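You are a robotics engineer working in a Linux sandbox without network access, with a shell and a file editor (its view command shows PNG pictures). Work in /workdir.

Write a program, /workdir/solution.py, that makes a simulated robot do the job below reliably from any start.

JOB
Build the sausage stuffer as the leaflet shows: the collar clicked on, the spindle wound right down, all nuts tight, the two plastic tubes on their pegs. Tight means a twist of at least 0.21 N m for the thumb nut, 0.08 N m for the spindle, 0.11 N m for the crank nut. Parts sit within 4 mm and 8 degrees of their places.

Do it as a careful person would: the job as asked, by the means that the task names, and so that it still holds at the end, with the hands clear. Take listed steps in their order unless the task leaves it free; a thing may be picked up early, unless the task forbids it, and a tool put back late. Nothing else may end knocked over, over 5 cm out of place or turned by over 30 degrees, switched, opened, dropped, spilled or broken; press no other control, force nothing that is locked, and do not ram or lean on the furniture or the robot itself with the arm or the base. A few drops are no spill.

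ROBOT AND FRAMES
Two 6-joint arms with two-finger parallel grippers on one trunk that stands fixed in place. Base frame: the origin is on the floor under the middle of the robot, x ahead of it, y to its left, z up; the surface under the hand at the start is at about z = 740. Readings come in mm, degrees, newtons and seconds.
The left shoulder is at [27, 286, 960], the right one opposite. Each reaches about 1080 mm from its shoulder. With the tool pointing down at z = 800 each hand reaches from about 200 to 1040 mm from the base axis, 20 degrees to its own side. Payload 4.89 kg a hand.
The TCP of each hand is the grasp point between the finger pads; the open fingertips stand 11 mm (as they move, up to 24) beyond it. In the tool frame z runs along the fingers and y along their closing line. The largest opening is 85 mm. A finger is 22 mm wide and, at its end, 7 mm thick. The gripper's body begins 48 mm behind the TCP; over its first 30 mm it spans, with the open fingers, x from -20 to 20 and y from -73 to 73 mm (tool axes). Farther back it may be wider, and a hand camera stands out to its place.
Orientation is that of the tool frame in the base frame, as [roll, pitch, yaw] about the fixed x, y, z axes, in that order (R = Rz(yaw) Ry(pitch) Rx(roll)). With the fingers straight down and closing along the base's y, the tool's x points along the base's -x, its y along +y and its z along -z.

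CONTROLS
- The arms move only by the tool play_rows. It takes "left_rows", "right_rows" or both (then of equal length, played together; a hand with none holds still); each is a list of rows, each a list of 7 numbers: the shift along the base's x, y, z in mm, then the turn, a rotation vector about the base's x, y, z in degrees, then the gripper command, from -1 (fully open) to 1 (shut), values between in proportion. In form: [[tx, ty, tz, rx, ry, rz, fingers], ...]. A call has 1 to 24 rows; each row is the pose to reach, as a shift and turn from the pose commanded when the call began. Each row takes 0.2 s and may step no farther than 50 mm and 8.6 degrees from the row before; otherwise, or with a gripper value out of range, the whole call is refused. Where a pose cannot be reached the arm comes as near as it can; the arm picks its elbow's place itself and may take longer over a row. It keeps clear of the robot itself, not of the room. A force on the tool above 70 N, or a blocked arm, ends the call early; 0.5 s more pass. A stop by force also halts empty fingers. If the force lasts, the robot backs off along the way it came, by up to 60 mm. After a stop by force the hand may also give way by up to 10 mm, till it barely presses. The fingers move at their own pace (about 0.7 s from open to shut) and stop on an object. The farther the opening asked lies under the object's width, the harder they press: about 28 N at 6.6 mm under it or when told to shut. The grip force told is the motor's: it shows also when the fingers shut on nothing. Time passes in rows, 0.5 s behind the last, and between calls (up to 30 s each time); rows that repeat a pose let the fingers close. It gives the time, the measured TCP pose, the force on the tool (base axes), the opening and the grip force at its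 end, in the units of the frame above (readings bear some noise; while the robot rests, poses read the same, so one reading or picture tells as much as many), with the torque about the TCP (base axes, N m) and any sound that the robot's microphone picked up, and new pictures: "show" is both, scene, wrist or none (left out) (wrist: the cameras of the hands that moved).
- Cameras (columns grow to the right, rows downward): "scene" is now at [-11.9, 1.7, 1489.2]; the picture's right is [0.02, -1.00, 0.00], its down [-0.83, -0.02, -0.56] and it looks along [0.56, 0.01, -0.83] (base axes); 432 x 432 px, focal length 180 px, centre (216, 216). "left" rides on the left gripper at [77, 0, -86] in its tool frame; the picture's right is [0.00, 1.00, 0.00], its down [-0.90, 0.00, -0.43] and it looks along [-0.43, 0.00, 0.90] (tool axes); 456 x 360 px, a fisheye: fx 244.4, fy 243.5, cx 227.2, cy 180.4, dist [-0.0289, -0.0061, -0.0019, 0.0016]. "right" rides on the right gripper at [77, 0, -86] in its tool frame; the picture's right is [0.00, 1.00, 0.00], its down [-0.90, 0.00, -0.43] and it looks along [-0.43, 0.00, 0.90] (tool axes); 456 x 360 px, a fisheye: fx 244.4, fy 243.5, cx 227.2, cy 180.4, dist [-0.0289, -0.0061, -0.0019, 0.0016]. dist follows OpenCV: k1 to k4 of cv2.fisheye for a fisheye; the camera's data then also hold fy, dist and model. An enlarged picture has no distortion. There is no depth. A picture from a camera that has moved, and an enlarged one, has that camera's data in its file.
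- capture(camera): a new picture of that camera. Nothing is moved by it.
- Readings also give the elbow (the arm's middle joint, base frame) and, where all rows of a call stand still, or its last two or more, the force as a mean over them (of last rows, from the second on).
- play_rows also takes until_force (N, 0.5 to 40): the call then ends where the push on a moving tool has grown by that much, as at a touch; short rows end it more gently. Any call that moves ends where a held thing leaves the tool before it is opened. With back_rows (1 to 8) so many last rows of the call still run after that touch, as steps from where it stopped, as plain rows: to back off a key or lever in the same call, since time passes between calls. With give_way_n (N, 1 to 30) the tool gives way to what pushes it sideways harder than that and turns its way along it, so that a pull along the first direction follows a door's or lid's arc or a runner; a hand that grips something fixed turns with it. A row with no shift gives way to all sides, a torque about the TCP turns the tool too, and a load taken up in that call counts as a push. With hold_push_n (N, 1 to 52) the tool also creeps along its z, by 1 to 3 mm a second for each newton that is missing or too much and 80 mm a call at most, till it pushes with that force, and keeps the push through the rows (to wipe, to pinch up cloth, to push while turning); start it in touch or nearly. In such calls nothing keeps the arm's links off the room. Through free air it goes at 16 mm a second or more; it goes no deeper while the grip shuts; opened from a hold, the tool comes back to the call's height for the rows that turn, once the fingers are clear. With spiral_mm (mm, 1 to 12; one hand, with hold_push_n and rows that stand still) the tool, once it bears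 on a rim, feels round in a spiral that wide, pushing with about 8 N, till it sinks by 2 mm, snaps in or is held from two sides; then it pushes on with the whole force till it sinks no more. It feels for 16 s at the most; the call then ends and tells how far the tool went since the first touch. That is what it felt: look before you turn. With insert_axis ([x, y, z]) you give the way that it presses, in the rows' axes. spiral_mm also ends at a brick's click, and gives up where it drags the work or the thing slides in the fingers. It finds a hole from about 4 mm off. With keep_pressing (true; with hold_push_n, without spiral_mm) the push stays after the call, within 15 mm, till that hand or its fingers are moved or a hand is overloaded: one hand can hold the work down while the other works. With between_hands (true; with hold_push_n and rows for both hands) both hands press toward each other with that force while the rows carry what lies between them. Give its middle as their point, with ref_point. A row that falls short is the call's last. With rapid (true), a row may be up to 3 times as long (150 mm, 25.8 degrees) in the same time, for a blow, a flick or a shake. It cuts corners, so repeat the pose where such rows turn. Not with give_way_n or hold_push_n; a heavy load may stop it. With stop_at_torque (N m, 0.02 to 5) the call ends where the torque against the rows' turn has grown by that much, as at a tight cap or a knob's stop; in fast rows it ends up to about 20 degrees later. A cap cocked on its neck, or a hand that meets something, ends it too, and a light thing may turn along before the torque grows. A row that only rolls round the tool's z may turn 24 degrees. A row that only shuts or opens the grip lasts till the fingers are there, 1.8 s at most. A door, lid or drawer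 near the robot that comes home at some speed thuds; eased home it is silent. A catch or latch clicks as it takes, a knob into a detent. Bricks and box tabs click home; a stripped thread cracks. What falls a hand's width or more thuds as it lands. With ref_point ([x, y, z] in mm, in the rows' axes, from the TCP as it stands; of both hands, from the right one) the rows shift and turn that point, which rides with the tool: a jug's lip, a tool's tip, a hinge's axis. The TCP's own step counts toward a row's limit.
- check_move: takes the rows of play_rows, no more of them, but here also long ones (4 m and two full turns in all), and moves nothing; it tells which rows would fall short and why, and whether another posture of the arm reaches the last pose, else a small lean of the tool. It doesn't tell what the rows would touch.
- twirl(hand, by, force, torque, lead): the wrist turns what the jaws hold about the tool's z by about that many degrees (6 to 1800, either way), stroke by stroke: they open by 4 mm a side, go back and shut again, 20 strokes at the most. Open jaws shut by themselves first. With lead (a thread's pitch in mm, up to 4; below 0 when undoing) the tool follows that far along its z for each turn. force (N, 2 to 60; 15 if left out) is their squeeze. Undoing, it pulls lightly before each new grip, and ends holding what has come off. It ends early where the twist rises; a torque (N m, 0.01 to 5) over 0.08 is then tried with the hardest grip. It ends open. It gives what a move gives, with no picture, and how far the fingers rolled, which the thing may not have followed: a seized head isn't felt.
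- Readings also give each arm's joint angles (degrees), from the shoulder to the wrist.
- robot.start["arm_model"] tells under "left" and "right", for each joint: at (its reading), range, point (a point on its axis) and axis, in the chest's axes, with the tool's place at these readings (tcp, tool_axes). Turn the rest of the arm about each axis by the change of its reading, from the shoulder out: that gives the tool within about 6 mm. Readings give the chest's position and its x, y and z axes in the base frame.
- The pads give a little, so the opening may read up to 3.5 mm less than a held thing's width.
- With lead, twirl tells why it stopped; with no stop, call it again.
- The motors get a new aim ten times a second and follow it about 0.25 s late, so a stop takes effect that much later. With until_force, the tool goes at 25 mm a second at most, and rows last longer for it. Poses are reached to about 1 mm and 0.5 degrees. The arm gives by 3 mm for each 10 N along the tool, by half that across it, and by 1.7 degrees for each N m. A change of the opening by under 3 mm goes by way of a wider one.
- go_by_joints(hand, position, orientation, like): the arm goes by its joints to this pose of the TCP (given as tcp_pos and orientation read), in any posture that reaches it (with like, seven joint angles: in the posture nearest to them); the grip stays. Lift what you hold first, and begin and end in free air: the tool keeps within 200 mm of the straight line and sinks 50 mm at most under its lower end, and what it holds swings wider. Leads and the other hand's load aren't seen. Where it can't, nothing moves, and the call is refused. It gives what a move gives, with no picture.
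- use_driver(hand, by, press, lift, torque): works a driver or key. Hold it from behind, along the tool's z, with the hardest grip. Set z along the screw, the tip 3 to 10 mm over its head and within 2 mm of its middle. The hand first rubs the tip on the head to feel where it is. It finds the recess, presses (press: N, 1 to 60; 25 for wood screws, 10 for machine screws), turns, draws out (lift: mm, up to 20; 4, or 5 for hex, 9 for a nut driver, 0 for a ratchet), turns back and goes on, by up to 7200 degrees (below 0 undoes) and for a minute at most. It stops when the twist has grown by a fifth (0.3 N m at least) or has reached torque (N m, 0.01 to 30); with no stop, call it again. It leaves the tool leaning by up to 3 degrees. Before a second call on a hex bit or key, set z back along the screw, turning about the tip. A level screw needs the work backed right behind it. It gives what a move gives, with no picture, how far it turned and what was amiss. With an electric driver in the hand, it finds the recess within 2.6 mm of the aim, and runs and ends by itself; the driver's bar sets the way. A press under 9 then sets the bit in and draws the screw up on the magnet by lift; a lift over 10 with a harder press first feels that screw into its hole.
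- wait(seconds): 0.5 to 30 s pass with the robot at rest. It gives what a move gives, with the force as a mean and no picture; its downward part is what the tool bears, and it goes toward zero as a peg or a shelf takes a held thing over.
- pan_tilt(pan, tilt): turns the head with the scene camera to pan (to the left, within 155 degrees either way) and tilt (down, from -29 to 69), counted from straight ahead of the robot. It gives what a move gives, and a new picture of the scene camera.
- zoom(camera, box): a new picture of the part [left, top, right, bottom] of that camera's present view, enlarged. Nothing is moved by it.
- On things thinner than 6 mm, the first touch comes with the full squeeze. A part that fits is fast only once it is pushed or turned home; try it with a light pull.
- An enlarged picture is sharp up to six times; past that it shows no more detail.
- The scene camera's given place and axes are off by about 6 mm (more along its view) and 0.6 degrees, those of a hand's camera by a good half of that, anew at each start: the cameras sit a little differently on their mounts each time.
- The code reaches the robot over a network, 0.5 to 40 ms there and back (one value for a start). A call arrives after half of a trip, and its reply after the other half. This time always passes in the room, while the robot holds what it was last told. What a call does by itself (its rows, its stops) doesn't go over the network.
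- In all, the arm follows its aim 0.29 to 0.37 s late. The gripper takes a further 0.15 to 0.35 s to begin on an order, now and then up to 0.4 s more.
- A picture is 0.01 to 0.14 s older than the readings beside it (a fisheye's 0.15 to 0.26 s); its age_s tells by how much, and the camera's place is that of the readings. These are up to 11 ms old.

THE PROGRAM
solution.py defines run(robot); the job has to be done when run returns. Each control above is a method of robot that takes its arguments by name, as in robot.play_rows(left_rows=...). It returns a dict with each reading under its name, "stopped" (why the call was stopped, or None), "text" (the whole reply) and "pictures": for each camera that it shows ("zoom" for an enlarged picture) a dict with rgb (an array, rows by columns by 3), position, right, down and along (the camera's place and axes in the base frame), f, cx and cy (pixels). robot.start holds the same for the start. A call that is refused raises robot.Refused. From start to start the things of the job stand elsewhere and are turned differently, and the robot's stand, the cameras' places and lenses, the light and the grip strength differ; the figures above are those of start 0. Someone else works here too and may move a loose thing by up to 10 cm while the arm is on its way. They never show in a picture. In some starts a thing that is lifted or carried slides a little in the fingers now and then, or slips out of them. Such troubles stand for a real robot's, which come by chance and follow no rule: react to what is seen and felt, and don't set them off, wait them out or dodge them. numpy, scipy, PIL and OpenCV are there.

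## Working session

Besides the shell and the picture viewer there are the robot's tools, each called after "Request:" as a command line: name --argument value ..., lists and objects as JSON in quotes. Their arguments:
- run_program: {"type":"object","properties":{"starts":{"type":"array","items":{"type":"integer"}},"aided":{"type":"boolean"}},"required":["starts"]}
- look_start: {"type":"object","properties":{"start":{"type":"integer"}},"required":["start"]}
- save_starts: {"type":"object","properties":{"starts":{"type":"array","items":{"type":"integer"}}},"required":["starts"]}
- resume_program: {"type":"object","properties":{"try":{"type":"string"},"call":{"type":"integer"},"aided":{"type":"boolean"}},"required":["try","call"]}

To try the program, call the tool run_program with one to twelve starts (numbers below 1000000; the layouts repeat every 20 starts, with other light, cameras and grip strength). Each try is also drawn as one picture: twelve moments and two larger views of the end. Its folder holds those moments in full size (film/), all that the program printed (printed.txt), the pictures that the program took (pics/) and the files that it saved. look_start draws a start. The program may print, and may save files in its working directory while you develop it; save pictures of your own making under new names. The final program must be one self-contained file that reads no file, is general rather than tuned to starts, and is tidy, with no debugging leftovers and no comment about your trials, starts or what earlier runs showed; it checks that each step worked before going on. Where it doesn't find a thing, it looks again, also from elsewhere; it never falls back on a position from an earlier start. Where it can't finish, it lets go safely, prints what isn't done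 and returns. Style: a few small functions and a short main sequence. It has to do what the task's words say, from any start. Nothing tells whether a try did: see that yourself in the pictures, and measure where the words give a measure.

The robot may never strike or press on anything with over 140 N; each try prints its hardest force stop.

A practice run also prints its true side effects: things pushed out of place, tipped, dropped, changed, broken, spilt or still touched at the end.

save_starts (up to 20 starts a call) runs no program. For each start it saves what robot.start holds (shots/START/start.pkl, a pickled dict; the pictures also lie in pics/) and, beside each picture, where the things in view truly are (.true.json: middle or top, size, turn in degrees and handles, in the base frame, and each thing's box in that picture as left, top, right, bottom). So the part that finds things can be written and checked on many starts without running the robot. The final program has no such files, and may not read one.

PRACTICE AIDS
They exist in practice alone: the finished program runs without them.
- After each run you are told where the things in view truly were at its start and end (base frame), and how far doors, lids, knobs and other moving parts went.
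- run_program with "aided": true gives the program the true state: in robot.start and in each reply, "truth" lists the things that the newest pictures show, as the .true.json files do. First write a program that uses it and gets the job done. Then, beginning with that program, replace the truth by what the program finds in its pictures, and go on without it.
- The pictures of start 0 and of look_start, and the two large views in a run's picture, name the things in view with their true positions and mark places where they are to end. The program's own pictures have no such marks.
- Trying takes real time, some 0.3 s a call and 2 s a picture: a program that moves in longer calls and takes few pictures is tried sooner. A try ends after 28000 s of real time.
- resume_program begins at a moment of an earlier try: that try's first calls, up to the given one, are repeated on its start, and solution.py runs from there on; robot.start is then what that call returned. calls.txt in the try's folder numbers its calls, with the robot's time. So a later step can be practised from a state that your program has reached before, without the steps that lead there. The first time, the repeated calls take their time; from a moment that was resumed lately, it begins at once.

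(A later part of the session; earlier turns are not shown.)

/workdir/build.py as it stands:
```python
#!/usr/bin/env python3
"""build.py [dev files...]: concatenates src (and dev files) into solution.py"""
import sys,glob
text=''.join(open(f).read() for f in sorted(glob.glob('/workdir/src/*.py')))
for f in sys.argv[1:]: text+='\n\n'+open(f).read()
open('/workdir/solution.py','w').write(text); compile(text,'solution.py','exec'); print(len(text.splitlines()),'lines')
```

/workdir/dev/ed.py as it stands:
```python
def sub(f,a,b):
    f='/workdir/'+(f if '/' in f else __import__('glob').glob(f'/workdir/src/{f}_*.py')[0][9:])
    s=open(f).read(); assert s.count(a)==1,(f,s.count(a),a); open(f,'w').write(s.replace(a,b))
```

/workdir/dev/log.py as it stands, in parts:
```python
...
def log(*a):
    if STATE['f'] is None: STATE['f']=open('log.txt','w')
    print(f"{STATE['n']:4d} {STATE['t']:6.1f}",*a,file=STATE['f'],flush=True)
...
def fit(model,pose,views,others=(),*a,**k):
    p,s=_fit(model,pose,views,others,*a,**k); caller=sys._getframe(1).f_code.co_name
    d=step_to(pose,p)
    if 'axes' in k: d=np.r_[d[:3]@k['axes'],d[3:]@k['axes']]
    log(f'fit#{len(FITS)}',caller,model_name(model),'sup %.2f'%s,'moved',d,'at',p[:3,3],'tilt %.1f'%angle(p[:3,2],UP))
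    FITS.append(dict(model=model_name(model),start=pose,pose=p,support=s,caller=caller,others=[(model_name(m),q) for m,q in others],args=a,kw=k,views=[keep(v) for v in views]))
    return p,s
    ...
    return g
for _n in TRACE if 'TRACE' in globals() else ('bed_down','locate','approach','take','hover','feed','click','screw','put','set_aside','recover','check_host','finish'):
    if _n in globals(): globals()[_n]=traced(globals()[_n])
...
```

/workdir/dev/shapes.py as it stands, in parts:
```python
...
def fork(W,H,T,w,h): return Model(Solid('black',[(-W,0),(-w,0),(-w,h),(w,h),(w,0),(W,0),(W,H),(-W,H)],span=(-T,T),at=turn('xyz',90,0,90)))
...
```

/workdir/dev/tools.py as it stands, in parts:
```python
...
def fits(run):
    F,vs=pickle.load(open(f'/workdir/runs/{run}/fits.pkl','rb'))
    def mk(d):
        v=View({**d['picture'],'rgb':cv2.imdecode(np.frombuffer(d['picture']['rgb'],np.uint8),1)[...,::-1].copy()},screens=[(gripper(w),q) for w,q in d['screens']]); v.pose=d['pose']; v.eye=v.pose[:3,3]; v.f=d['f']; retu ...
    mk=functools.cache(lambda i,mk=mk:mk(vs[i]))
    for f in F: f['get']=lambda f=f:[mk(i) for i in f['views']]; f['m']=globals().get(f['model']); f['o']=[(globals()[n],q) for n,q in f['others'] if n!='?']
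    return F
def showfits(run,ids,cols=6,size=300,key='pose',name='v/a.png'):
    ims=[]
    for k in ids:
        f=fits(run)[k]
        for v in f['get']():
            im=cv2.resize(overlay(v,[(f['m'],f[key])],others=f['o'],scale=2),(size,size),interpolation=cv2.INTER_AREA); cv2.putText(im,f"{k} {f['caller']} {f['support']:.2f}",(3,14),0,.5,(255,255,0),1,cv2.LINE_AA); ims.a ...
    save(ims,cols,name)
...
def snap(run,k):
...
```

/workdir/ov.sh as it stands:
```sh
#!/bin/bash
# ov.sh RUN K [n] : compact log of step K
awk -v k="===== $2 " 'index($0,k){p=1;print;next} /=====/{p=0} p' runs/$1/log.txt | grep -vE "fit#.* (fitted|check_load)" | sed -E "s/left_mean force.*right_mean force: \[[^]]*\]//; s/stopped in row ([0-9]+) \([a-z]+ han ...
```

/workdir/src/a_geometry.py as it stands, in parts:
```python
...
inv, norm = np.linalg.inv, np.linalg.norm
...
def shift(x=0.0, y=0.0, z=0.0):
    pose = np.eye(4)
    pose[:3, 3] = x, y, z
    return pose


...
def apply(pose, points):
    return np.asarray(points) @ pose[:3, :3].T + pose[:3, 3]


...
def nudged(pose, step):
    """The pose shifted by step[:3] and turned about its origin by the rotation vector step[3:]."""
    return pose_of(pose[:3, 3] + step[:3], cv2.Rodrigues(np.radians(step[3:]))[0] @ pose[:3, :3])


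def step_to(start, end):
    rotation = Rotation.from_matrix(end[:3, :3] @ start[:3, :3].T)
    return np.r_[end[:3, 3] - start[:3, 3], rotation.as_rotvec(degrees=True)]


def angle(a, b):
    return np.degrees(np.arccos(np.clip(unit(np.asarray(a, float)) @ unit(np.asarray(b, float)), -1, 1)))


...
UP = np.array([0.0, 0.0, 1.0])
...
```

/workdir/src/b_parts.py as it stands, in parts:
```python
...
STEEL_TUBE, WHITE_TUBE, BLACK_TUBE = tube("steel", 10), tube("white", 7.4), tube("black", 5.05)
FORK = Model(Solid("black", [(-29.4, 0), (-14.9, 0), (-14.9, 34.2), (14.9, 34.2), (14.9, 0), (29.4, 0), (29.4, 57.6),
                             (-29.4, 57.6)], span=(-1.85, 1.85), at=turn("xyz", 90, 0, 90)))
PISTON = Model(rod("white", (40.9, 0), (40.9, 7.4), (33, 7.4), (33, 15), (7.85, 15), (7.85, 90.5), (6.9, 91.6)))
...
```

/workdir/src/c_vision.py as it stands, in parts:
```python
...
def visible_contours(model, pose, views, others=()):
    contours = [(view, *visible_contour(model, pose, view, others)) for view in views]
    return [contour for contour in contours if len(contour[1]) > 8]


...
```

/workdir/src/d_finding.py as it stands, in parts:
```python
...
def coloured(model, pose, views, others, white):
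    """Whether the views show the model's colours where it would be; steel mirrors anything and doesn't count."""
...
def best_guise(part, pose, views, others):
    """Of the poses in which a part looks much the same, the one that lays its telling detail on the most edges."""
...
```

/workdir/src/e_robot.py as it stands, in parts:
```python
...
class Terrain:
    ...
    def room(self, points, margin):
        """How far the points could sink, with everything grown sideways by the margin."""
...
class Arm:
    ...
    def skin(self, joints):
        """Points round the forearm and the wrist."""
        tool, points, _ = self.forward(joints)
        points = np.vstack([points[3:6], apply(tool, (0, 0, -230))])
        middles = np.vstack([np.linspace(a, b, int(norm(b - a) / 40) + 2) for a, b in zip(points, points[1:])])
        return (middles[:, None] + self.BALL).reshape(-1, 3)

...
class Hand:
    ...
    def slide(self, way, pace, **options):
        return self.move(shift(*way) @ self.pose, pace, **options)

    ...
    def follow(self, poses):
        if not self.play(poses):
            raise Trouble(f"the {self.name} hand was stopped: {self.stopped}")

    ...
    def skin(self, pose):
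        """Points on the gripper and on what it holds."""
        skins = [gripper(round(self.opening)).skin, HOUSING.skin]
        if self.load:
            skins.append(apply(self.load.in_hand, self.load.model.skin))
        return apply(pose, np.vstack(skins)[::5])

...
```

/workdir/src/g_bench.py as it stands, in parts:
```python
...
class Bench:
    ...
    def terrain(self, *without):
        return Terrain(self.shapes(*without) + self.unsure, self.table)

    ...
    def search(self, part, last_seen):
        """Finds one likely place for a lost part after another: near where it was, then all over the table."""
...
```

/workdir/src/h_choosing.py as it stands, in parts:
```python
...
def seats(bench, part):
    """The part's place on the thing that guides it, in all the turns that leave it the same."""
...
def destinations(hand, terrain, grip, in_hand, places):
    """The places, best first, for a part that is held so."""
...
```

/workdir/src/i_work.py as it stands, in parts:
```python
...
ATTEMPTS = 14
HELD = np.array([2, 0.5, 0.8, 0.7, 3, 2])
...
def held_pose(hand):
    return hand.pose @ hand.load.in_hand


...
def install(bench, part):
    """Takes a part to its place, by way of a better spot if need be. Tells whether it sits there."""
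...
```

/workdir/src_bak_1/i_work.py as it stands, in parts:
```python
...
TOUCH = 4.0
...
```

View /workdir/v/a.png

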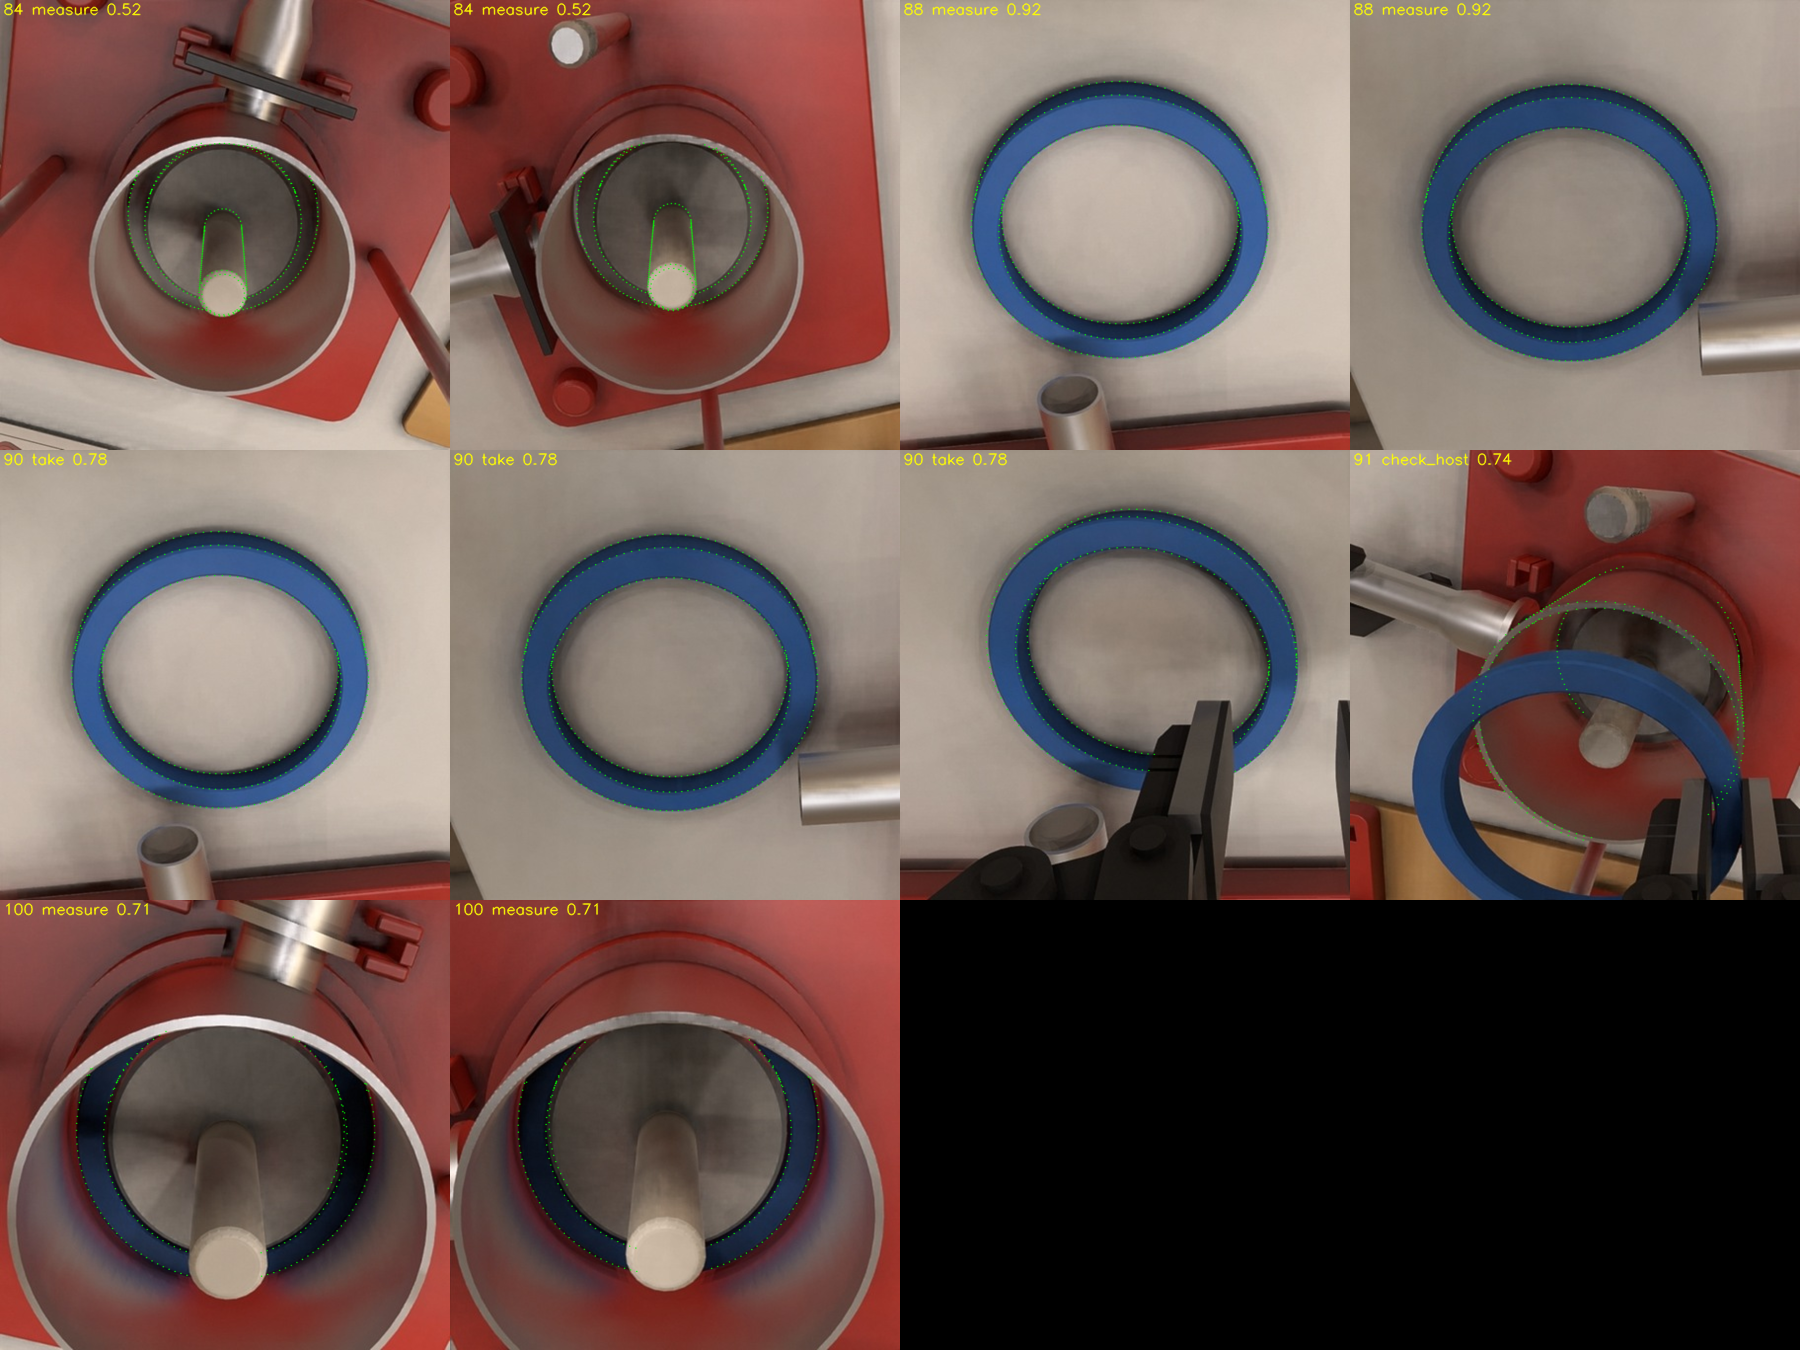

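```bash
cd /workdir; cat > dev/t_fork.py <<'EOF'
import re,sys
for run in ARGS:
    F=fits(run); S=pickle.load(open(f'runs/{run}/snaps.pkl','rb')); white=S[3]['state']['hands'][1][1]; fork=S[3]['state']['parts'][2][0]
    out=[]; k=None; last={}
    for l in open(f'runs/{run}/log.txt'):
        m=re.search(r'===== (\d+)',l)
        if m: k=int(m[1])
        m=re.match(r' *(\d+) +(\S+) fit#(\d+) measure',l)
        if m and k and k>2: last[k]=int(m[3])
    for k,i in last.items():
        f=F[i]; o=[s for s in f['o'] if s[0] is not FORK]+[(f['m'],f['pose'])]; vs=f['get']()
        n=sum(len(c[1]) for c in visible_contours(FORK,fork,vs,o))
        if n>30:
            p,s=fit(FORK,fork,vs,o,HELD/10,(1.5,0.8))
            out.append(f"{k}:{n}/{s:.2f}{'' if coloured(FORK,p,vs,o,white) else '!'}")
    print(run[-3:],' '.join(out))
EOF
cat dev/par.sh; cat py.sh
```

```text
#!/bin/bash
# par.sh script "args1" "args2"
cd /workdir; (./py.sh $2 < $1 > /tmp/o1 2>&1 & ./py.sh $3 < $1 > /tmp/o2 2>&1; wait); cat /tmp/o1 /tmp/o2
#!/bin/bash
# run stdin with all of src + dev tools in scope
export OMP_NUM_THREADS=1 OPENBLAS_NUM_THREADS=1; cd /workdir; cat src/*.py dev/tools.py - > /tmp/_run_$$.py; python3 /tmp/_run_$$.py "$@"
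```

```bash
cd /workdir; sed -i 's/for run in ARGS/for run in sys.argv[1:]/' dev/t_fork.py; dev/par.sh dev/t_fork.py "027_start301 027_start303 027_start305 027_start306 027_start307 026_start208 026_start209" "027_start311 027_start312 027_start315 027_start318 027_start319 026_start210 026_start213"; for r in runs/027_*; do echo "== $r"; grep -E "^ *[0-9]+ +[0-9.]+ (FAILED|TROUBLE|NOT|SEARCH)" $r/log.txt | cut -c5-110; done
```

```text
301 3:321/0.69 4:172/0.80 5:167/0.83 7:144/0.56 8:212/0.64 9:374/0.46 14:106/0.70 15:138/0.57 17:174/0.72 18:219/0.73
303 3:318/0.66 4:157/0.28 5:153/0.21 7:174/0.25! 8:228/0.26! 9:365/0.20! 14:180/0.34! 15:179/0.36 17:200/0.16 18:188/0.28!
305 3:347/0.66 4:221/0.71 5:187/0.82 7:164/0.71 8:281/0.69 9:376/0.53 14:153/0.77 15:171/0.68 17:167/0.77 18:178/0.81
306 3:312/0.68 4:145/0.77 5:137/0.77 7:185/0.54 8:288/0.58 9:356/0.41 14:165/0.58 15:163/0.61 17:179/0.55 18:161/0.51
307 3:350/0.71 4:178/0.75 5:151/0.80 7:172/0.70 8:280/0.63 9:346/0.52 14:158/0.75 15:157/0.71 17:176/0.80 18:188/0.73
208 3:322/0.40 4:158/0.45 5:151/0.48 7:182/0.31 8:268/0.34 9:334/0.37 14:162/0.31 15:157/0.30 17:196/0.61 18:188/0.53
209 3:348/0.67 4:172/0.87 5:202/0.87 7:164/0.64 8:273/0.61 9:327/0.51 14:165/0.26 15:97/0.34! 17:170/0.56 18:182/0.50
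311 3:307/0.64 4:195/0.68 5:182/0.73 7:156/0.59 8:167/0.64 9:364/0.42 14:148/0.46 15:135/0.50 17:225/0.44 18:212/0.48
312 3:215/0.65 4:120/0.67 5:134/0.67 7:138/0.60 8:93/0.60 9:166/0.52 10:92/0.71 12:108/0.68 14:166/0.57 15:70/0.48 17:197/0.71 18:87/0.85
315 3:322/0.68 4:164/0.78 5:174/0.41 7:169/0.30 8:312/0.46 9:372/0.33 14:151/0.37 15:173/0.36 17:175/0.71 18:212/0.65
318 3:325/0.64 4:219/0.63 5:217/0.70 7:164/0.55 8:232/0.55 9:396/0.46 14:124/0.67 15:126/0.62 17:184/0.70 18:198/0.63
319 3:314/0.61 4:183/0.74 5:161/0.41 7:169/0.25 8:302/0.38 9:357/0.30 14:161/0.42! 15:183/0.35 17:168/0.55 18:198/0.50
210 3:307/0.71 4:141/0.45 5:148/0.47 7:164/0.36 8:272/0.53 9:378/0.40 14:133/0.57 15:175/0.48 17:161/0.60 18:174/0.69
213 3:300/0.67 4:159/0.46 5:157/0.47 7:181/0.36 8:268/0.41 9:331/0.35 14:163/0.29 15:164/0.35 17:168/0.60 18:169/0.67
== runs/027_start301
  783.5 TROUBLE hover it has slipped out of the fingers
  797.0 SEARCH thumb nut [ 642.7 -155.8  749.5] 130 -> [ 563.4 -298.9  755.3] tilt 3
 1408.1 TROUBLE hover it has slipped out of the fingers
 1420.3 SEARCH spindle [ 663.5 -534.5  749.5] 130 -> [ 664.2 -535.   797.4] tilt 1
 1943.4 TROUBLE hover it has slipped out of the fingers
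 1957.7 SEARCH black tube [ 662.1 -300.7  749.5] 130 -> [ 703.2 -379.8  789.6] tilt 0
== runs/027_start303
  661.4 TROUBLE hover it has slipped out of the fingers
  674.6 SEARCH bridge [ 685.2 -419.4  749.4] 130 -> [ 686.5 -419.2  765. ] tilt 2
 1792.5 TROUBLE hover it has slipped out of the fingers
 1806.4 SEARCH black tube [ 645.5 -315.6  749.4] 130 -> [ 719.9 -371.4  759.1] tilt 99
== runs/027_start305
  300.5 TROUBLE take it has been moved
  324.2 SEARCH piston [697.8 321.2 749.6] 130 -> [674.2 251.3 794.6] tilt 0
  795.5 TROUBLE hover it has slipped out of the fingers
  816.9 SEARCH thumb nut [592.3  33.  749.6] 130 -> [540.2 -46.6 770.1] tilt 90
  839.6 SEARCH thumb nut [ 584.4 -304.6  749.6] 300 -> [ 591.6 -160.2  746.7] tilt 19
== runs/027_start306
  316.1 TROUBLE hover it has slipped out of the fingers
  330.1 SEARCH piston [594.4 255.5 749.4] 130 -> [594.3 272.2 793.7] tilt 0
  852.4 TROUBLE hover it has slipped out of the fingers
  866.9 SEARCH thumb nut [ 444.7 -285.7  749.4] 130 -> [ 357.9 -356.9  754.9] tilt 1
== runs/027_start307
== runs/027_start311
 1531.5 TROUBLE hover it has swung in the fingers
== runs/027_start312
== runs/027_start315
== runs/027_start318
  465.6 TROUBLE hover it has slipped out of the fingers
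  482.4 SEARCH seal plate [632.5 290.5 749.1] 130 -> [632.3 296.5 755.4] tilt 9
 1283.2 TROUBLE hover it has slipped out of the fingers
 1297.4 SEARCH spindle [ 675.8 -488.   749.1] 130 -> [ 674.8 -487.4  796.8] tilt 0
== runs/027_start319
  470.5 TROUBLE approach there is no room to grip it
```

```bash
cd /workdir; W=170 G="^ *[0-9]+ [0-9.]+ (>|fit|grip|place|fed|TROUBLE|SEARCH|done)" ./ov.sh 027_start319 5 1,50; ./py.sh <<'EOF'
for run in ('027_start303','027_start307','027_start319','027_start312','027_start301'):
  for k in (17,18):
    b=snap(run,k); fork=b.parts[2]
    if k==18: b.parts[18].pose=seats(b,b.parts[18])[0].pose; b.parts[18].placed=True
    fork.pose=None; T=b.terrain(); out=[]
    for side in (1,-1):
        h=b.hands[side]; best=[]
        for g in fork.grips:
            r=next(destinations(h,T,g,inv(g.pose),seats(b,fork)),None)
            if r: best.append((round(r[1]+g.cost,1),round(angle(g.pose[:3,2],-UP))))
        out.append((len(best),sorted(best)[:2]))
    print(run,k,out)
EOF
```

```text
 213 386.9 > locate seal plate
 219 397.8 fit#104 measure PLATE sup 0.63 moved [-0. -0.4 -0.8 -0.8 1.8 0.5] at [301.8 189.6 747.7] tilt 0.8
 219 397.8 fit#105 measure PLATE sup 0.63 moved [0. -0. -0. 0. 0. -0.1] at [301.8 189.6 747.7] tilt 0.8
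 219 397.8 > take seal plate
 219 397.8 > approach seal plate
 221 404.1 grip cost 2.0 lean 1 open 42 back 35 room 12 left
 222 404.1 fit#106 take PLATE sup 0.90 moved [-0.2 0. 0. 0. -0.1 0. ] at [301.5 189.6 747.8] tilt 0.8
 222 404.1 fit#107 take PLATE sup 0.63 moved [-0.2 0. 0.1 0.3 0. -0.3] at [301.6 189.7 747.8] tilt 0.7
 224 409.3 > put
 224 409.3 > hover
 227 416.5 > check_host
 228 416.5 fit#108 check_host PISTON sup 0.43 moved [0.2 -1.6 -0. 0. -0. 0. ] at [463.8 -80.6 760.8] tilt 0.2
 231 426.2 place [463.9 -80.5 776.3] final lean 1 misfit 0.5 0.5
 231 426.2 > feed
 233 449.4 fed to 11.5
 235 452.8 > locate seal plate
 241 461.7 fit#201 measure PLATE sup 0.36 moved [0.5 2.3 3.7 1.6 -0.2 -2.3] at [464.5 -78.2 780.1] tilt 1.6
 241 461.7 fit#202 measure PLATE sup 0.42 moved [0.7 2.5 0.9 2.7 -0.8 -2.4] at [464.6 -78. 781.3] tilt 2.8
 241 461.7 fit#203 measure PLATE sup 0.39 moved [0. 1.7 3. 0.9 -2. 2.1] at [464. -78.8 787.3] tilt 2.1
 241 461.7 fit#204 measure PLATE sup 0.37 moved [0.2 1.7 -7.1 1.7 -0.2 -4.3] at [464.2 -78.8 787.7] tilt 1.8
 241 461.7 fit#205 measure PLATE sup 0.36 moved [0.5 2.3 3.7 1.6 -0.2 -2.3] at [464.5 -78.2 780.1] tilt 1.6
 241 461.7 fit#206 measure PLATE sup 0.42 moved [0.9 -0.2 -0.8 -2.6 1.5 1.4] at [465.2 -80.2 772.9] tilt 3.8
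 241 461.7 fit#207 measure PLATE sup 0.52 moved [0.4 0.6 -0.7 -3.3 1.3 -1.9] at [465. -77.4 780.6] tilt 0.7
 241 461.7 > take seal plate
 241 461.7 > approach seal plate
 244 470.5 TROUBLE approach there is no room to grip it
 244 470.5 > recover
 246 473.6 > locate seal plate
 252 484.4 fit#208 measure PLATE sup 0.35 moved [0.4 2.2 3.4 1.2 -0. -2.3] at [464.4 -78.3 779.7] tilt 1.2
 252 484.4 fit#209 measure PLATE sup 0.40 moved [0.7 2.6 1.3 3.2 -0.8 -5.5] at [464.6 -77.9 781.7] tilt 3.3
 252 484.4 fit#210 measure PLATE sup 0.38 moved [0. 1.8 3.1 0.7 -1.7 1.7] at [464. -78.7 787.4] tilt 1.9
 252 484.4 fit#211 measure PLATE sup 0.38 moved [0.3 1.9 -6.9 1.9 0. -5.4] at [464.2 -78.6 787.9] tilt 1.9
 252 484.4 fit#212 measure PLATE sup 0.58 moved [-0.1 0.2 -3. 0.2 0.3 -1.7] at [464.9 -77.3 777.6] tilt 0.9
 252 484.4 fit#213 measure PLATE sup 0.58 moved [0. -0. -0. -0. -0.1 0.3] at [464.9 -77.3 777.5] tilt 0.9
 252 484.4 done seal plate [1. 3.2 1.2] tilt 0.9 98s cpu 14
027_start303 17 [(94, [(np.float64(7.3), 15), (np.float64(7.5), 15)]), (66, [(np.float64(7.2), 15), (np.float64(7.4), 15)])]
027_start303 18 [(94, [(np.float64(9.6), 60), (np.float64(10.6), 60)]), (66, [(np.float64(9.5), 60), (np.float64(10.5), 60)])]
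027_start307 17 [(92, [(np.float64(7.5), 15), (np.float64(7.9), 30)]), (92, [(np.float64(7.5), 15), (np.float64(7.9), 30)])]
027_start307 18 [(92, [(np.float64(9.5), 60), (np.float64(9.6), 45)]), (92, [(np.float64(9.6), 45), (np.float64(9.6), 60)])]
027_start319 17 [(98, [(np.float64(7.4), 15), (np.float64(7.6), 15)]), (98, [(np.float64(7.3), 15), (np.float64(7.5), 15)])]
027_start319 18 [(98, [(np.float64(9.7), 60), (np.float64(9.8), 45)]), (98, [(np.float64(9.6), 45), (np.float64(9.6), 60)])]
027_start312 17 [(68, [(np.float64(8.5), 45), (np.float64(8.8), 30)]), (82, [(np.float64(8.5), 45), (np.float64(8.8), 30)])]
027_start312 18 [(68, [(np.float64(9.5), 45), (np.float64(9.9), 45)]), (82, [(np.float64(9.5), 45), (np.float64(9.5), 60)])]
027_start301 17 [(96, [(np.float64(7.4), 15), (np.float64(7.6), 15)]), (82, [(np.float64(7.2), 15), (np.float64(7.4), 15)])]
027_start301 18 [(96, [(np.float64(9.6), 60), (np.float64(9.7), 45)]), (82, [(np.float64(9.5), 45), (np.float64(9.5), 60)])]
```

```bash
cd /workdir; cat > dev/t_restart.py <<'EOF'
import re,sys
for run in sys.argv[1:]:
    F=fits(run); groups={}
    for k,f in enumerate(F):
        if f['caller']=='measure': groups.setdefault(tuple(f['views']),[]).append(k)
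    S=pickle.load(open(f'runs/{run}/snaps.pkl','rb')); table=S[0]['state']['table']
    for ks in groups.values():
        f=F[ks[-1]] if F[ks[-1]]['kw'].get('reaches') else max((F[k] for k in ks),key=lambda f:f['support'])
        vs=f['get'](); p0,s0=fit(f['m'],f['pose'],vs,f['o'],reaches=(0.8,0.4))
        R=[fit(f['m'],p0@shift(z=d),vs,f['o'],reaches=(1.5,0.8,0.4)) for d in (-3,3)]
        p,s=max(R,key=lambda r:r[1])
        if s>s0+0.015: print(run[-3:],ks[-1],f['model'],'%.2f->%.2f'%(s0,s),'z %.1f -> %.1f'%(p0[2,3]-table,p[2,3]-table),step_to(p0,p).round(1))
EOF
time dev/par.sh dev/t_restart.py "027_start301 027_start303 027_start305 027_start306 027_start307 026_start208 026_start209 026_start218 026_start216" "027_start311 027_start312 027_start315 027_start318 027_start319 026_start210 026_start213 026_start217 026_start202"; ./py.sh <<'EOF'
showfits('027_start319',[108,207,213],5,380)
EOF
```

```text
Shell command timed out.
Tool interaction exceeded 880.0 seconds.
```

View /workdir/v/a.png

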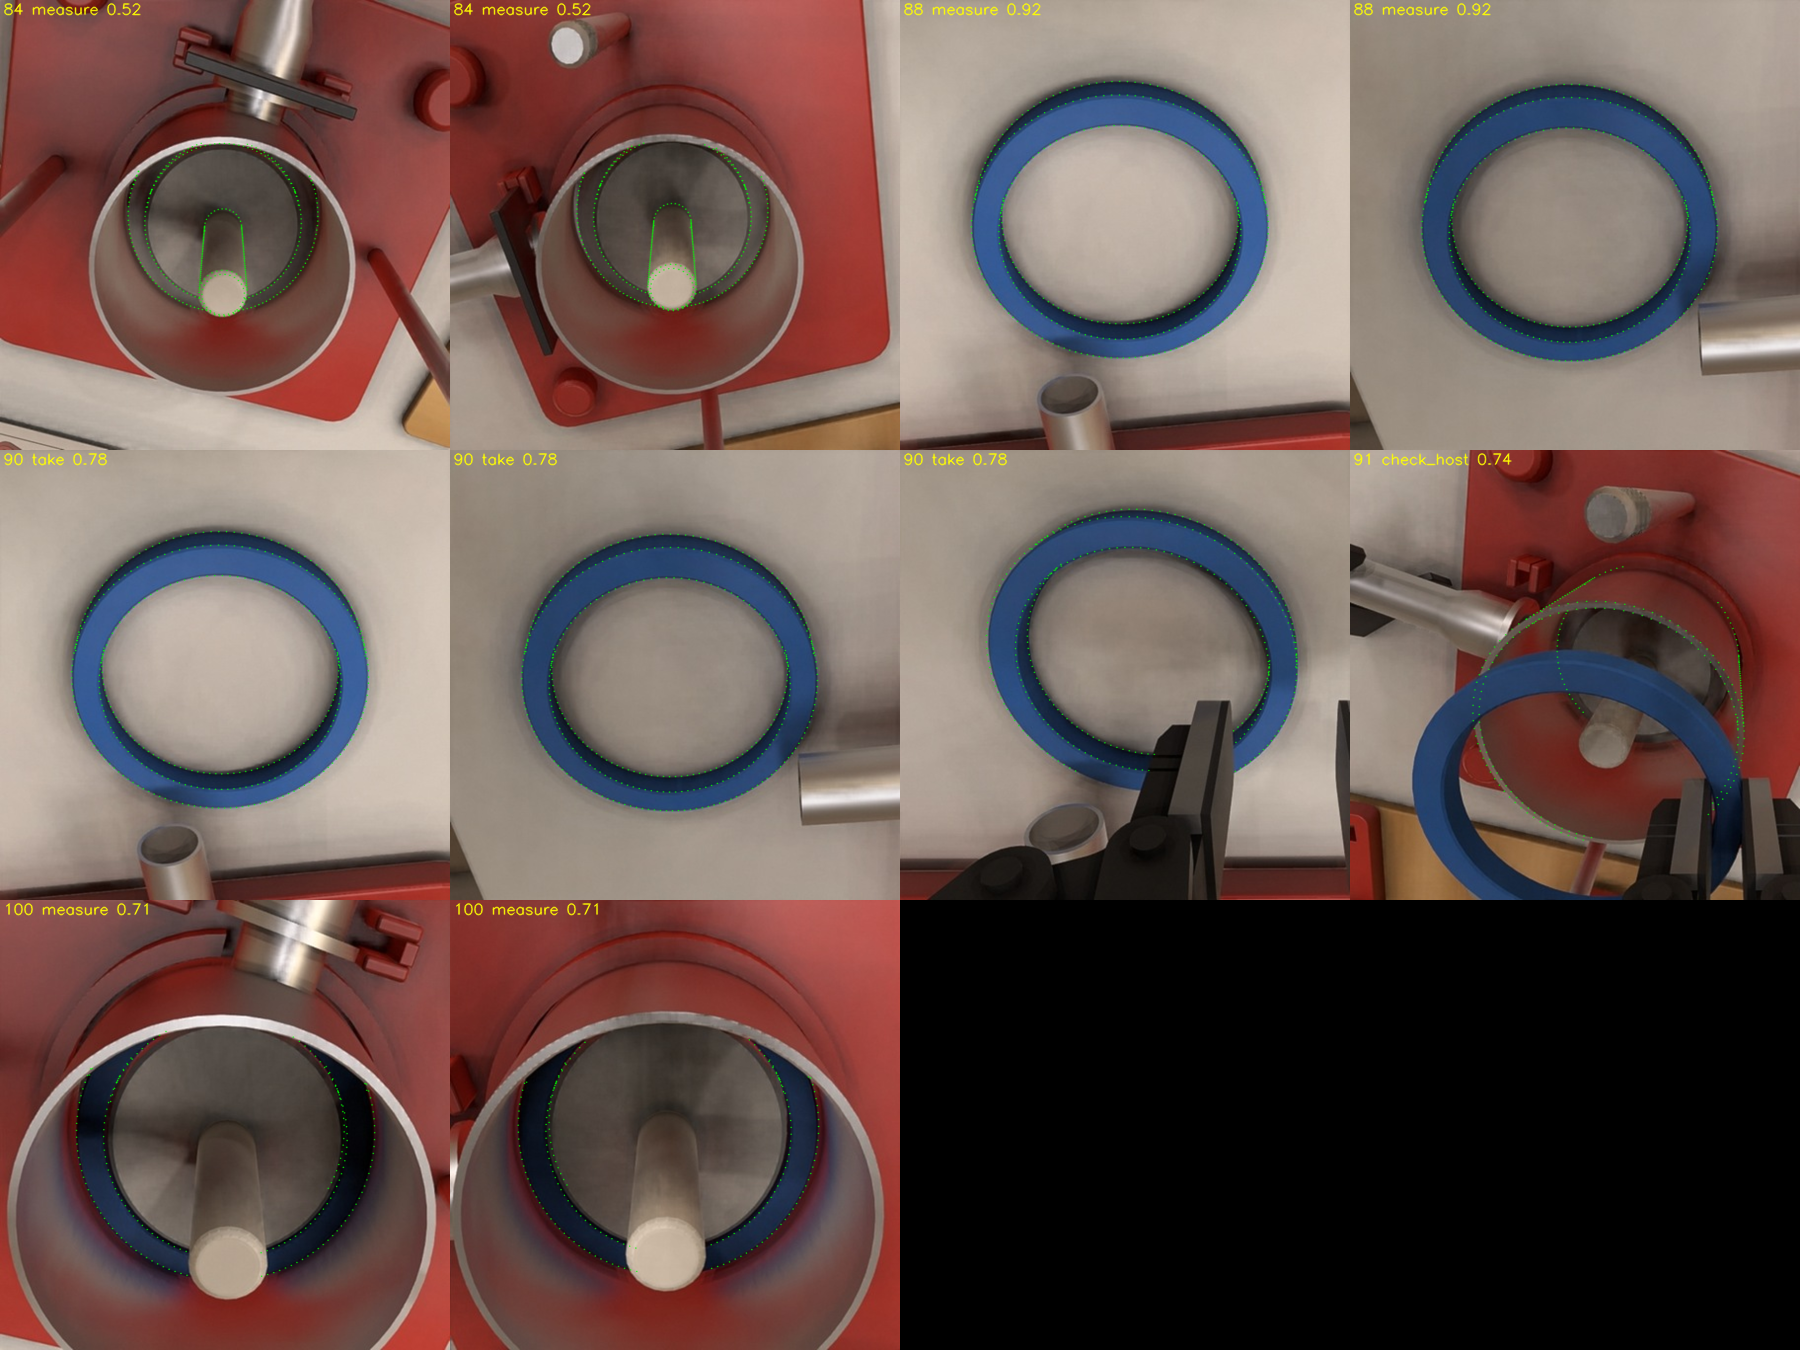

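```bash

```

```text
(no output)
```

```bash
cd /workdir; pkill -f _run_; free -m; nproc; cat /tmp/o1 /tmp/o2 | head -60
```

```text
               total        used        free      shared  buff/cache   available
Mem:            3987         262        3831          13          34        3725
Swap:              0           0           0
2
```

```bash
cd /workdir; cat > dev/each.sh <<'EOF'
#!/bin/bash
# each.sh script run... : one process a run, two at a time
cd /workdir; s=$1; shift; printf '%s\n' "$@" | xargs -P2 -I{} bash -c "timeout 200 ./py.sh {} < $s 2>&1 | tail -40"
EOF
chmod +x dev/each.sh; time timeout 500 dev/each.sh dev/t_restart.py 027_start319 027_start301 027_start303 027_start305 026_start208 026_start218 026_start216 026_start210
```

```text
319 207 PLATE 0.51->0.58 z 41.0 -> 38.1 [-0.   0.  -2.9  0.9 -0.   0. ]
319 400 CRANK_NUT 0.60->0.61 z 9.1 -> 9.1 [-0.3 -0.1  0.1 -0.8  1.9 -0.8]
301 324 CRANK_NUT 0.60->0.64 z 201.0 -> 200.3 [ 0.7 -0.4 -0.7 -1.6 -3.3  0.5]
305 322 THUMB_NUT 0.00->0.71 z 135.2 -> 133.4 [-0.2 -1.2 -1.8 -0.5  3.8 -0.1]
305 326 THUMB_NUT 0.32->0.35 z 30.3 -> 28.6 [  3.3   2.4  -1.7  -2.6   0.1 -10.4]
305 329 THUMB_NUT 0.57->0.62 z 19.3 -> 19.9 [-0.2  0.4  0.6 -1.6  1.7 -0.7]
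218 224 COLLAR 0.71->0.74 z 55.7 -> 54.2 [ 0.1 -0.1 -1.5 -1.4  0.5 -2.1]
218 225 SPACER 0.68->0.71 z 8.4 -> 6.5 [ 0.   0.  -1.9  0.  -0.  -0. ]
218 241 SPACER 0.66->0.71 z 9.1 -> 6.8 [ 0.   0.  -2.4  0.1 -0.   0.3]
218 275 WASHER 0.52->0.56 z 17.0 -> 17.6 [ 0.1 -0.3  0.7 -4.  -2.3 -1.6]
218 279 WASHER 0.50->0.54 z 16.8 -> 15.7 [-0.3 -0.2 -1.   0.4 -0.2 -0.4]
218 318 WASHER 0.47->0.55 z 16.5 -> 15.0 [-0.1 -0.2 -1.5  1.2  2.6  0.1]
210 229 COLLAR 0.71->0.76 z 56.8 -> 54.6 [ 0.3 -0.2 -2.2 -1.6 -2.   1.3]
210 409 WHITE_TUBE 0.30->0.33 z 7.5 -> 10.0 [-0.9  0.9  2.5  1.4  1.2 -1.2]
216 89 SEAL 0.55->0.57 z 5.7 -> 5.6 [-0.1 -0.  -0.   0.1 -0.4 -0.8]
216 129 PLATE 0.54->0.56 z 39.0 -> 37.4 [ 0.3  0.3 -1.6  1.5 -0.8  2.2]
real	0m49.663s
user	1m34.363s
sys	0m3.387s
```

```bash
cd /workdir; cat > dev/t_count.py <<'EOF'
import sys
run=sys.argv[1]; F=fits(run); out={}
for k,f in enumerate(F):
    if f['support']>0.3 and f['caller'] in('measure','take','fitted','check_host'):
        n=sum(len(c[1]) for c in visible_contours(f['m'],f['pose'],f['get'](),f['o']))
        out.setdefault((f['caller'],len(f['views'])),[]).append((n,f['model'],k,round(float(f['support']),2)))
for key,v in sorted(out.items()): print(run[-3:],key,[x for x in sorted(v)[:3] if x[0]<130])
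EOF
time timeout 500 dev/each.sh dev/t_count.py 027_start305 027_start301 027_start306 027_start318 | grep -v '\[\]'
```

```text
301 ('check_host', 1) [(118, 'SPINDLE', 310, 0.66)]
301 ('fitted', 1) [(127, 'THUMB_NUT', 253, 0.64)]
305 ('check_host', 1) [(126, 'PISTON', 215, 0.6), (128, 'SPINDLE', 440, 0.6)]
305 ('measure', 2) [(0, 'THUMB_NUT', 321, 0.98)]
306 ('check_host', 1) [(129, 'SPINDLE', 410, 0.56)]
318 ('check_host', 1) [(127, 'PISTON', 227, 0.55)]
318 ('fitted', 1) [(84, 'BLACK_TUBE', 573, 0.3), (87, 'BLACK_TUBE', 560, 0.4), (92, 'BLACK_TUBE', 559, 0.38)]
real	0m17.950s
user	0m29.570s
sys	0m3.745s
```

```bash
cd /workdir; python3 - <<'EOF'
import sys; sys.path.insert(0,'dev')
from ed import sub
sub('c','''    start, support = pose, 0.0
    both = np.kron(np.eye(2), axes)''','''    start, both = pose, np.kron(np.eye(2), axes)''')
sub('c','''        contours = visible_contours(model, pose, views, others)
        for _ in range(3 if contours else 0):
            matrix, pull, weights = stiffness.copy(), stiffness @ step_to(pose, start), []''','''        contours, weights = visible_contours(model, pose, views, others), []
        for _ in range(3 if contours else 0):
            matrix, pull, weights = stiffness.copy(), stiffness @ step_to(pose, start), []''')
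sub('c','''                weights.append(weight)
            pose = nudged(pose, np.linalg.solve(matrix + 0.02 * np.eye(6) / reach ** 2, pull))
            support = np.concatenate(weights).mean()
    return pose, support''','''                weights += weight.tolist()
            pose = nudged(pose, np.linalg.solve(matrix + 0.02 * np.eye(6) / reach ** 2, pull))
    return pose, sum(weights) / max(len(weights), 70)''')
sub('g','''        pose, support = max(fits, key=lambda found: found[1])
        if part.detail:
            guise = best_guise(part, pose, views, others)
            pose, support = fit(part.model, guise, views, others, reaches=(1.5, 0.8, 0.4))
''','''        pose, _ = max(fits, key=lambda found: found[1])
        if part.detail:
            pose = best_guise(part, pose, views, others)
        fits = [fit(part.model, pose @ shift(z=z), views, others, reaches=(1.5, 0.8, 0.4)) for z in (0, -3, 3)]
        pose, support = max(fits, key=lambda found: found[1])
''')
sub('g','''    def terrain(self, *without):''','''    def part(self, model):
        return next(part for part in self.parts if part.model is model)

    def terrain(self, *without):''')
sub('i','''    piston = next(part for part in bench.parts if part.model is PISTON)
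''','''    piston = bench.part(PISTON)
''')
sub('i','''def hover(bench, hand, places):''','''def draw_out(bench, hand):
    """Slides a part that lies under the steel tube out from under it, by the shortest way."""
    frame = seats(bench, bench.part(STEEL_TUBE))[0].pose
    up, aside, along = apply(inv(frame) @ held_pose(hand), hand.load.model.skin).T
    below, in_line = (up < -8) & (along > 25) & (along < 92), np.abs(aside) < 16
    if bench.part(STEEL_TUBE).placed and (below & in_line).any():
        way = min([(0, 92 - along[below & in_line].min()), (16 - aside[below].min(), 0), (-16 - aside[below].max(), 0)],
                  key=norm)
        hand.slide(frame[:3, 1:3] @ way + 2 * UP, 3, until_force=TOUCH)


def hover(bench, hand, places):''')
sub('i','''    if terrain.room(hand.skin(hand.pose), 5) < 15:
        hand.follow(''','''    if terrain.room(hand.skin(hand.pose), 5) < 15:
        draw_out(bench, hand)
        hand.follow(''')
sub('i','''    for _ in range(ATTEMPTS):
        try:''','''    part.placed = False
    for _ in range(ATTEMPTS):
        try:''')
sub('i','''        for part in bench.parts:
            if not install(bench, part):
                break
''','''        if all(install(bench, part) for part in bench.parts):
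            install(bench, bench.part(FORK))    # nothing holds the fork down, so it is looked at again
''')
EOF
sed -i "s/'check_host','finish')/'check_host','finish','draw_out')/" dev/log.py; grep -n "def install" -A14 src/i_work.py; awk 'length>120{print FILENAME": "FNR": "length}' src/*.py
timeout 100 ./py.sh <<'EOF'
b=snap('027_start303',4); seal=b.parts[4]; seal.pose=fits('027_start303')[90]['pose']
h=b.hands[1]; h.load=seal; seal.in_hand=inv(h.pose)@seal.pose
h.slide=lambda *a,**k: print(a,k)
draw_out(b,h)
for run in ('027_start319','027_start312','027_start303'):
  b=snap(run,18); h=b.hands[1]; h.slide=lambda *a,**k: print('SLIDE',a,k)
  for p in b.parts:
    h.load=p; p.in_hand=inv(h.pose)@seats(b,p)[0].pose; print(p.name,end=';'); draw_out(b,h)
EOF
```

```text
315:def install(bench, part):
316-    """Takes a part to its place, by way of a better spot if need be. Tells whether it sits there."""
317-    part.placed = False
318-    for _ in range(ATTEMPTS):
319-        try:
320-            advance(bench, part)
321-        except Trouble as trouble:
322-            print(f"Trouble with the {part.name}: {trouble}.")
323-            recover(bench)
324-        if part.placed:
325-            return True
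326-    return False
327-
328-
329-def prepare(bench):
(array([-12.24,  -0.33,   2.  ]), 3) {'until_force': 4.0}
barrel;steel tube;SLIDE (array([ -0.34, -24.65,   2.  ]), 3) {'until_force': 4.0}
fork;piston;seal;seal plate;collar;spacer;spacer;bridge;washer;washer;thumb nut;thumb nut;spindle;crank;crank nut;white tube;black tube;barrel;steel tube;SLIDE (array([ -2.72, -24.5 ,   2.  ]), 3) {'until_force': 4.0}
fork;piston;seal;seal plate;collar;spacer;spacer;bridge;washer;washer;thumb nut;thumb nut;spindle;crank;crank nut;white tube;black tube;barrel;steel tube;SLIDE (array([-0.66, 24.64,  2.  ]), 3) {'until_force': 4.0}
fork;piston;seal;seal plate;collar;spacer;spacer;bridge;washer;washer;thumb nut;thumb nut;spindle;crank;crank nut;white tube;black tube;
```

```bash
cd /workdir; python3 build.py && python3 dev.py
```

```text
1798 lines
1920 lines
```

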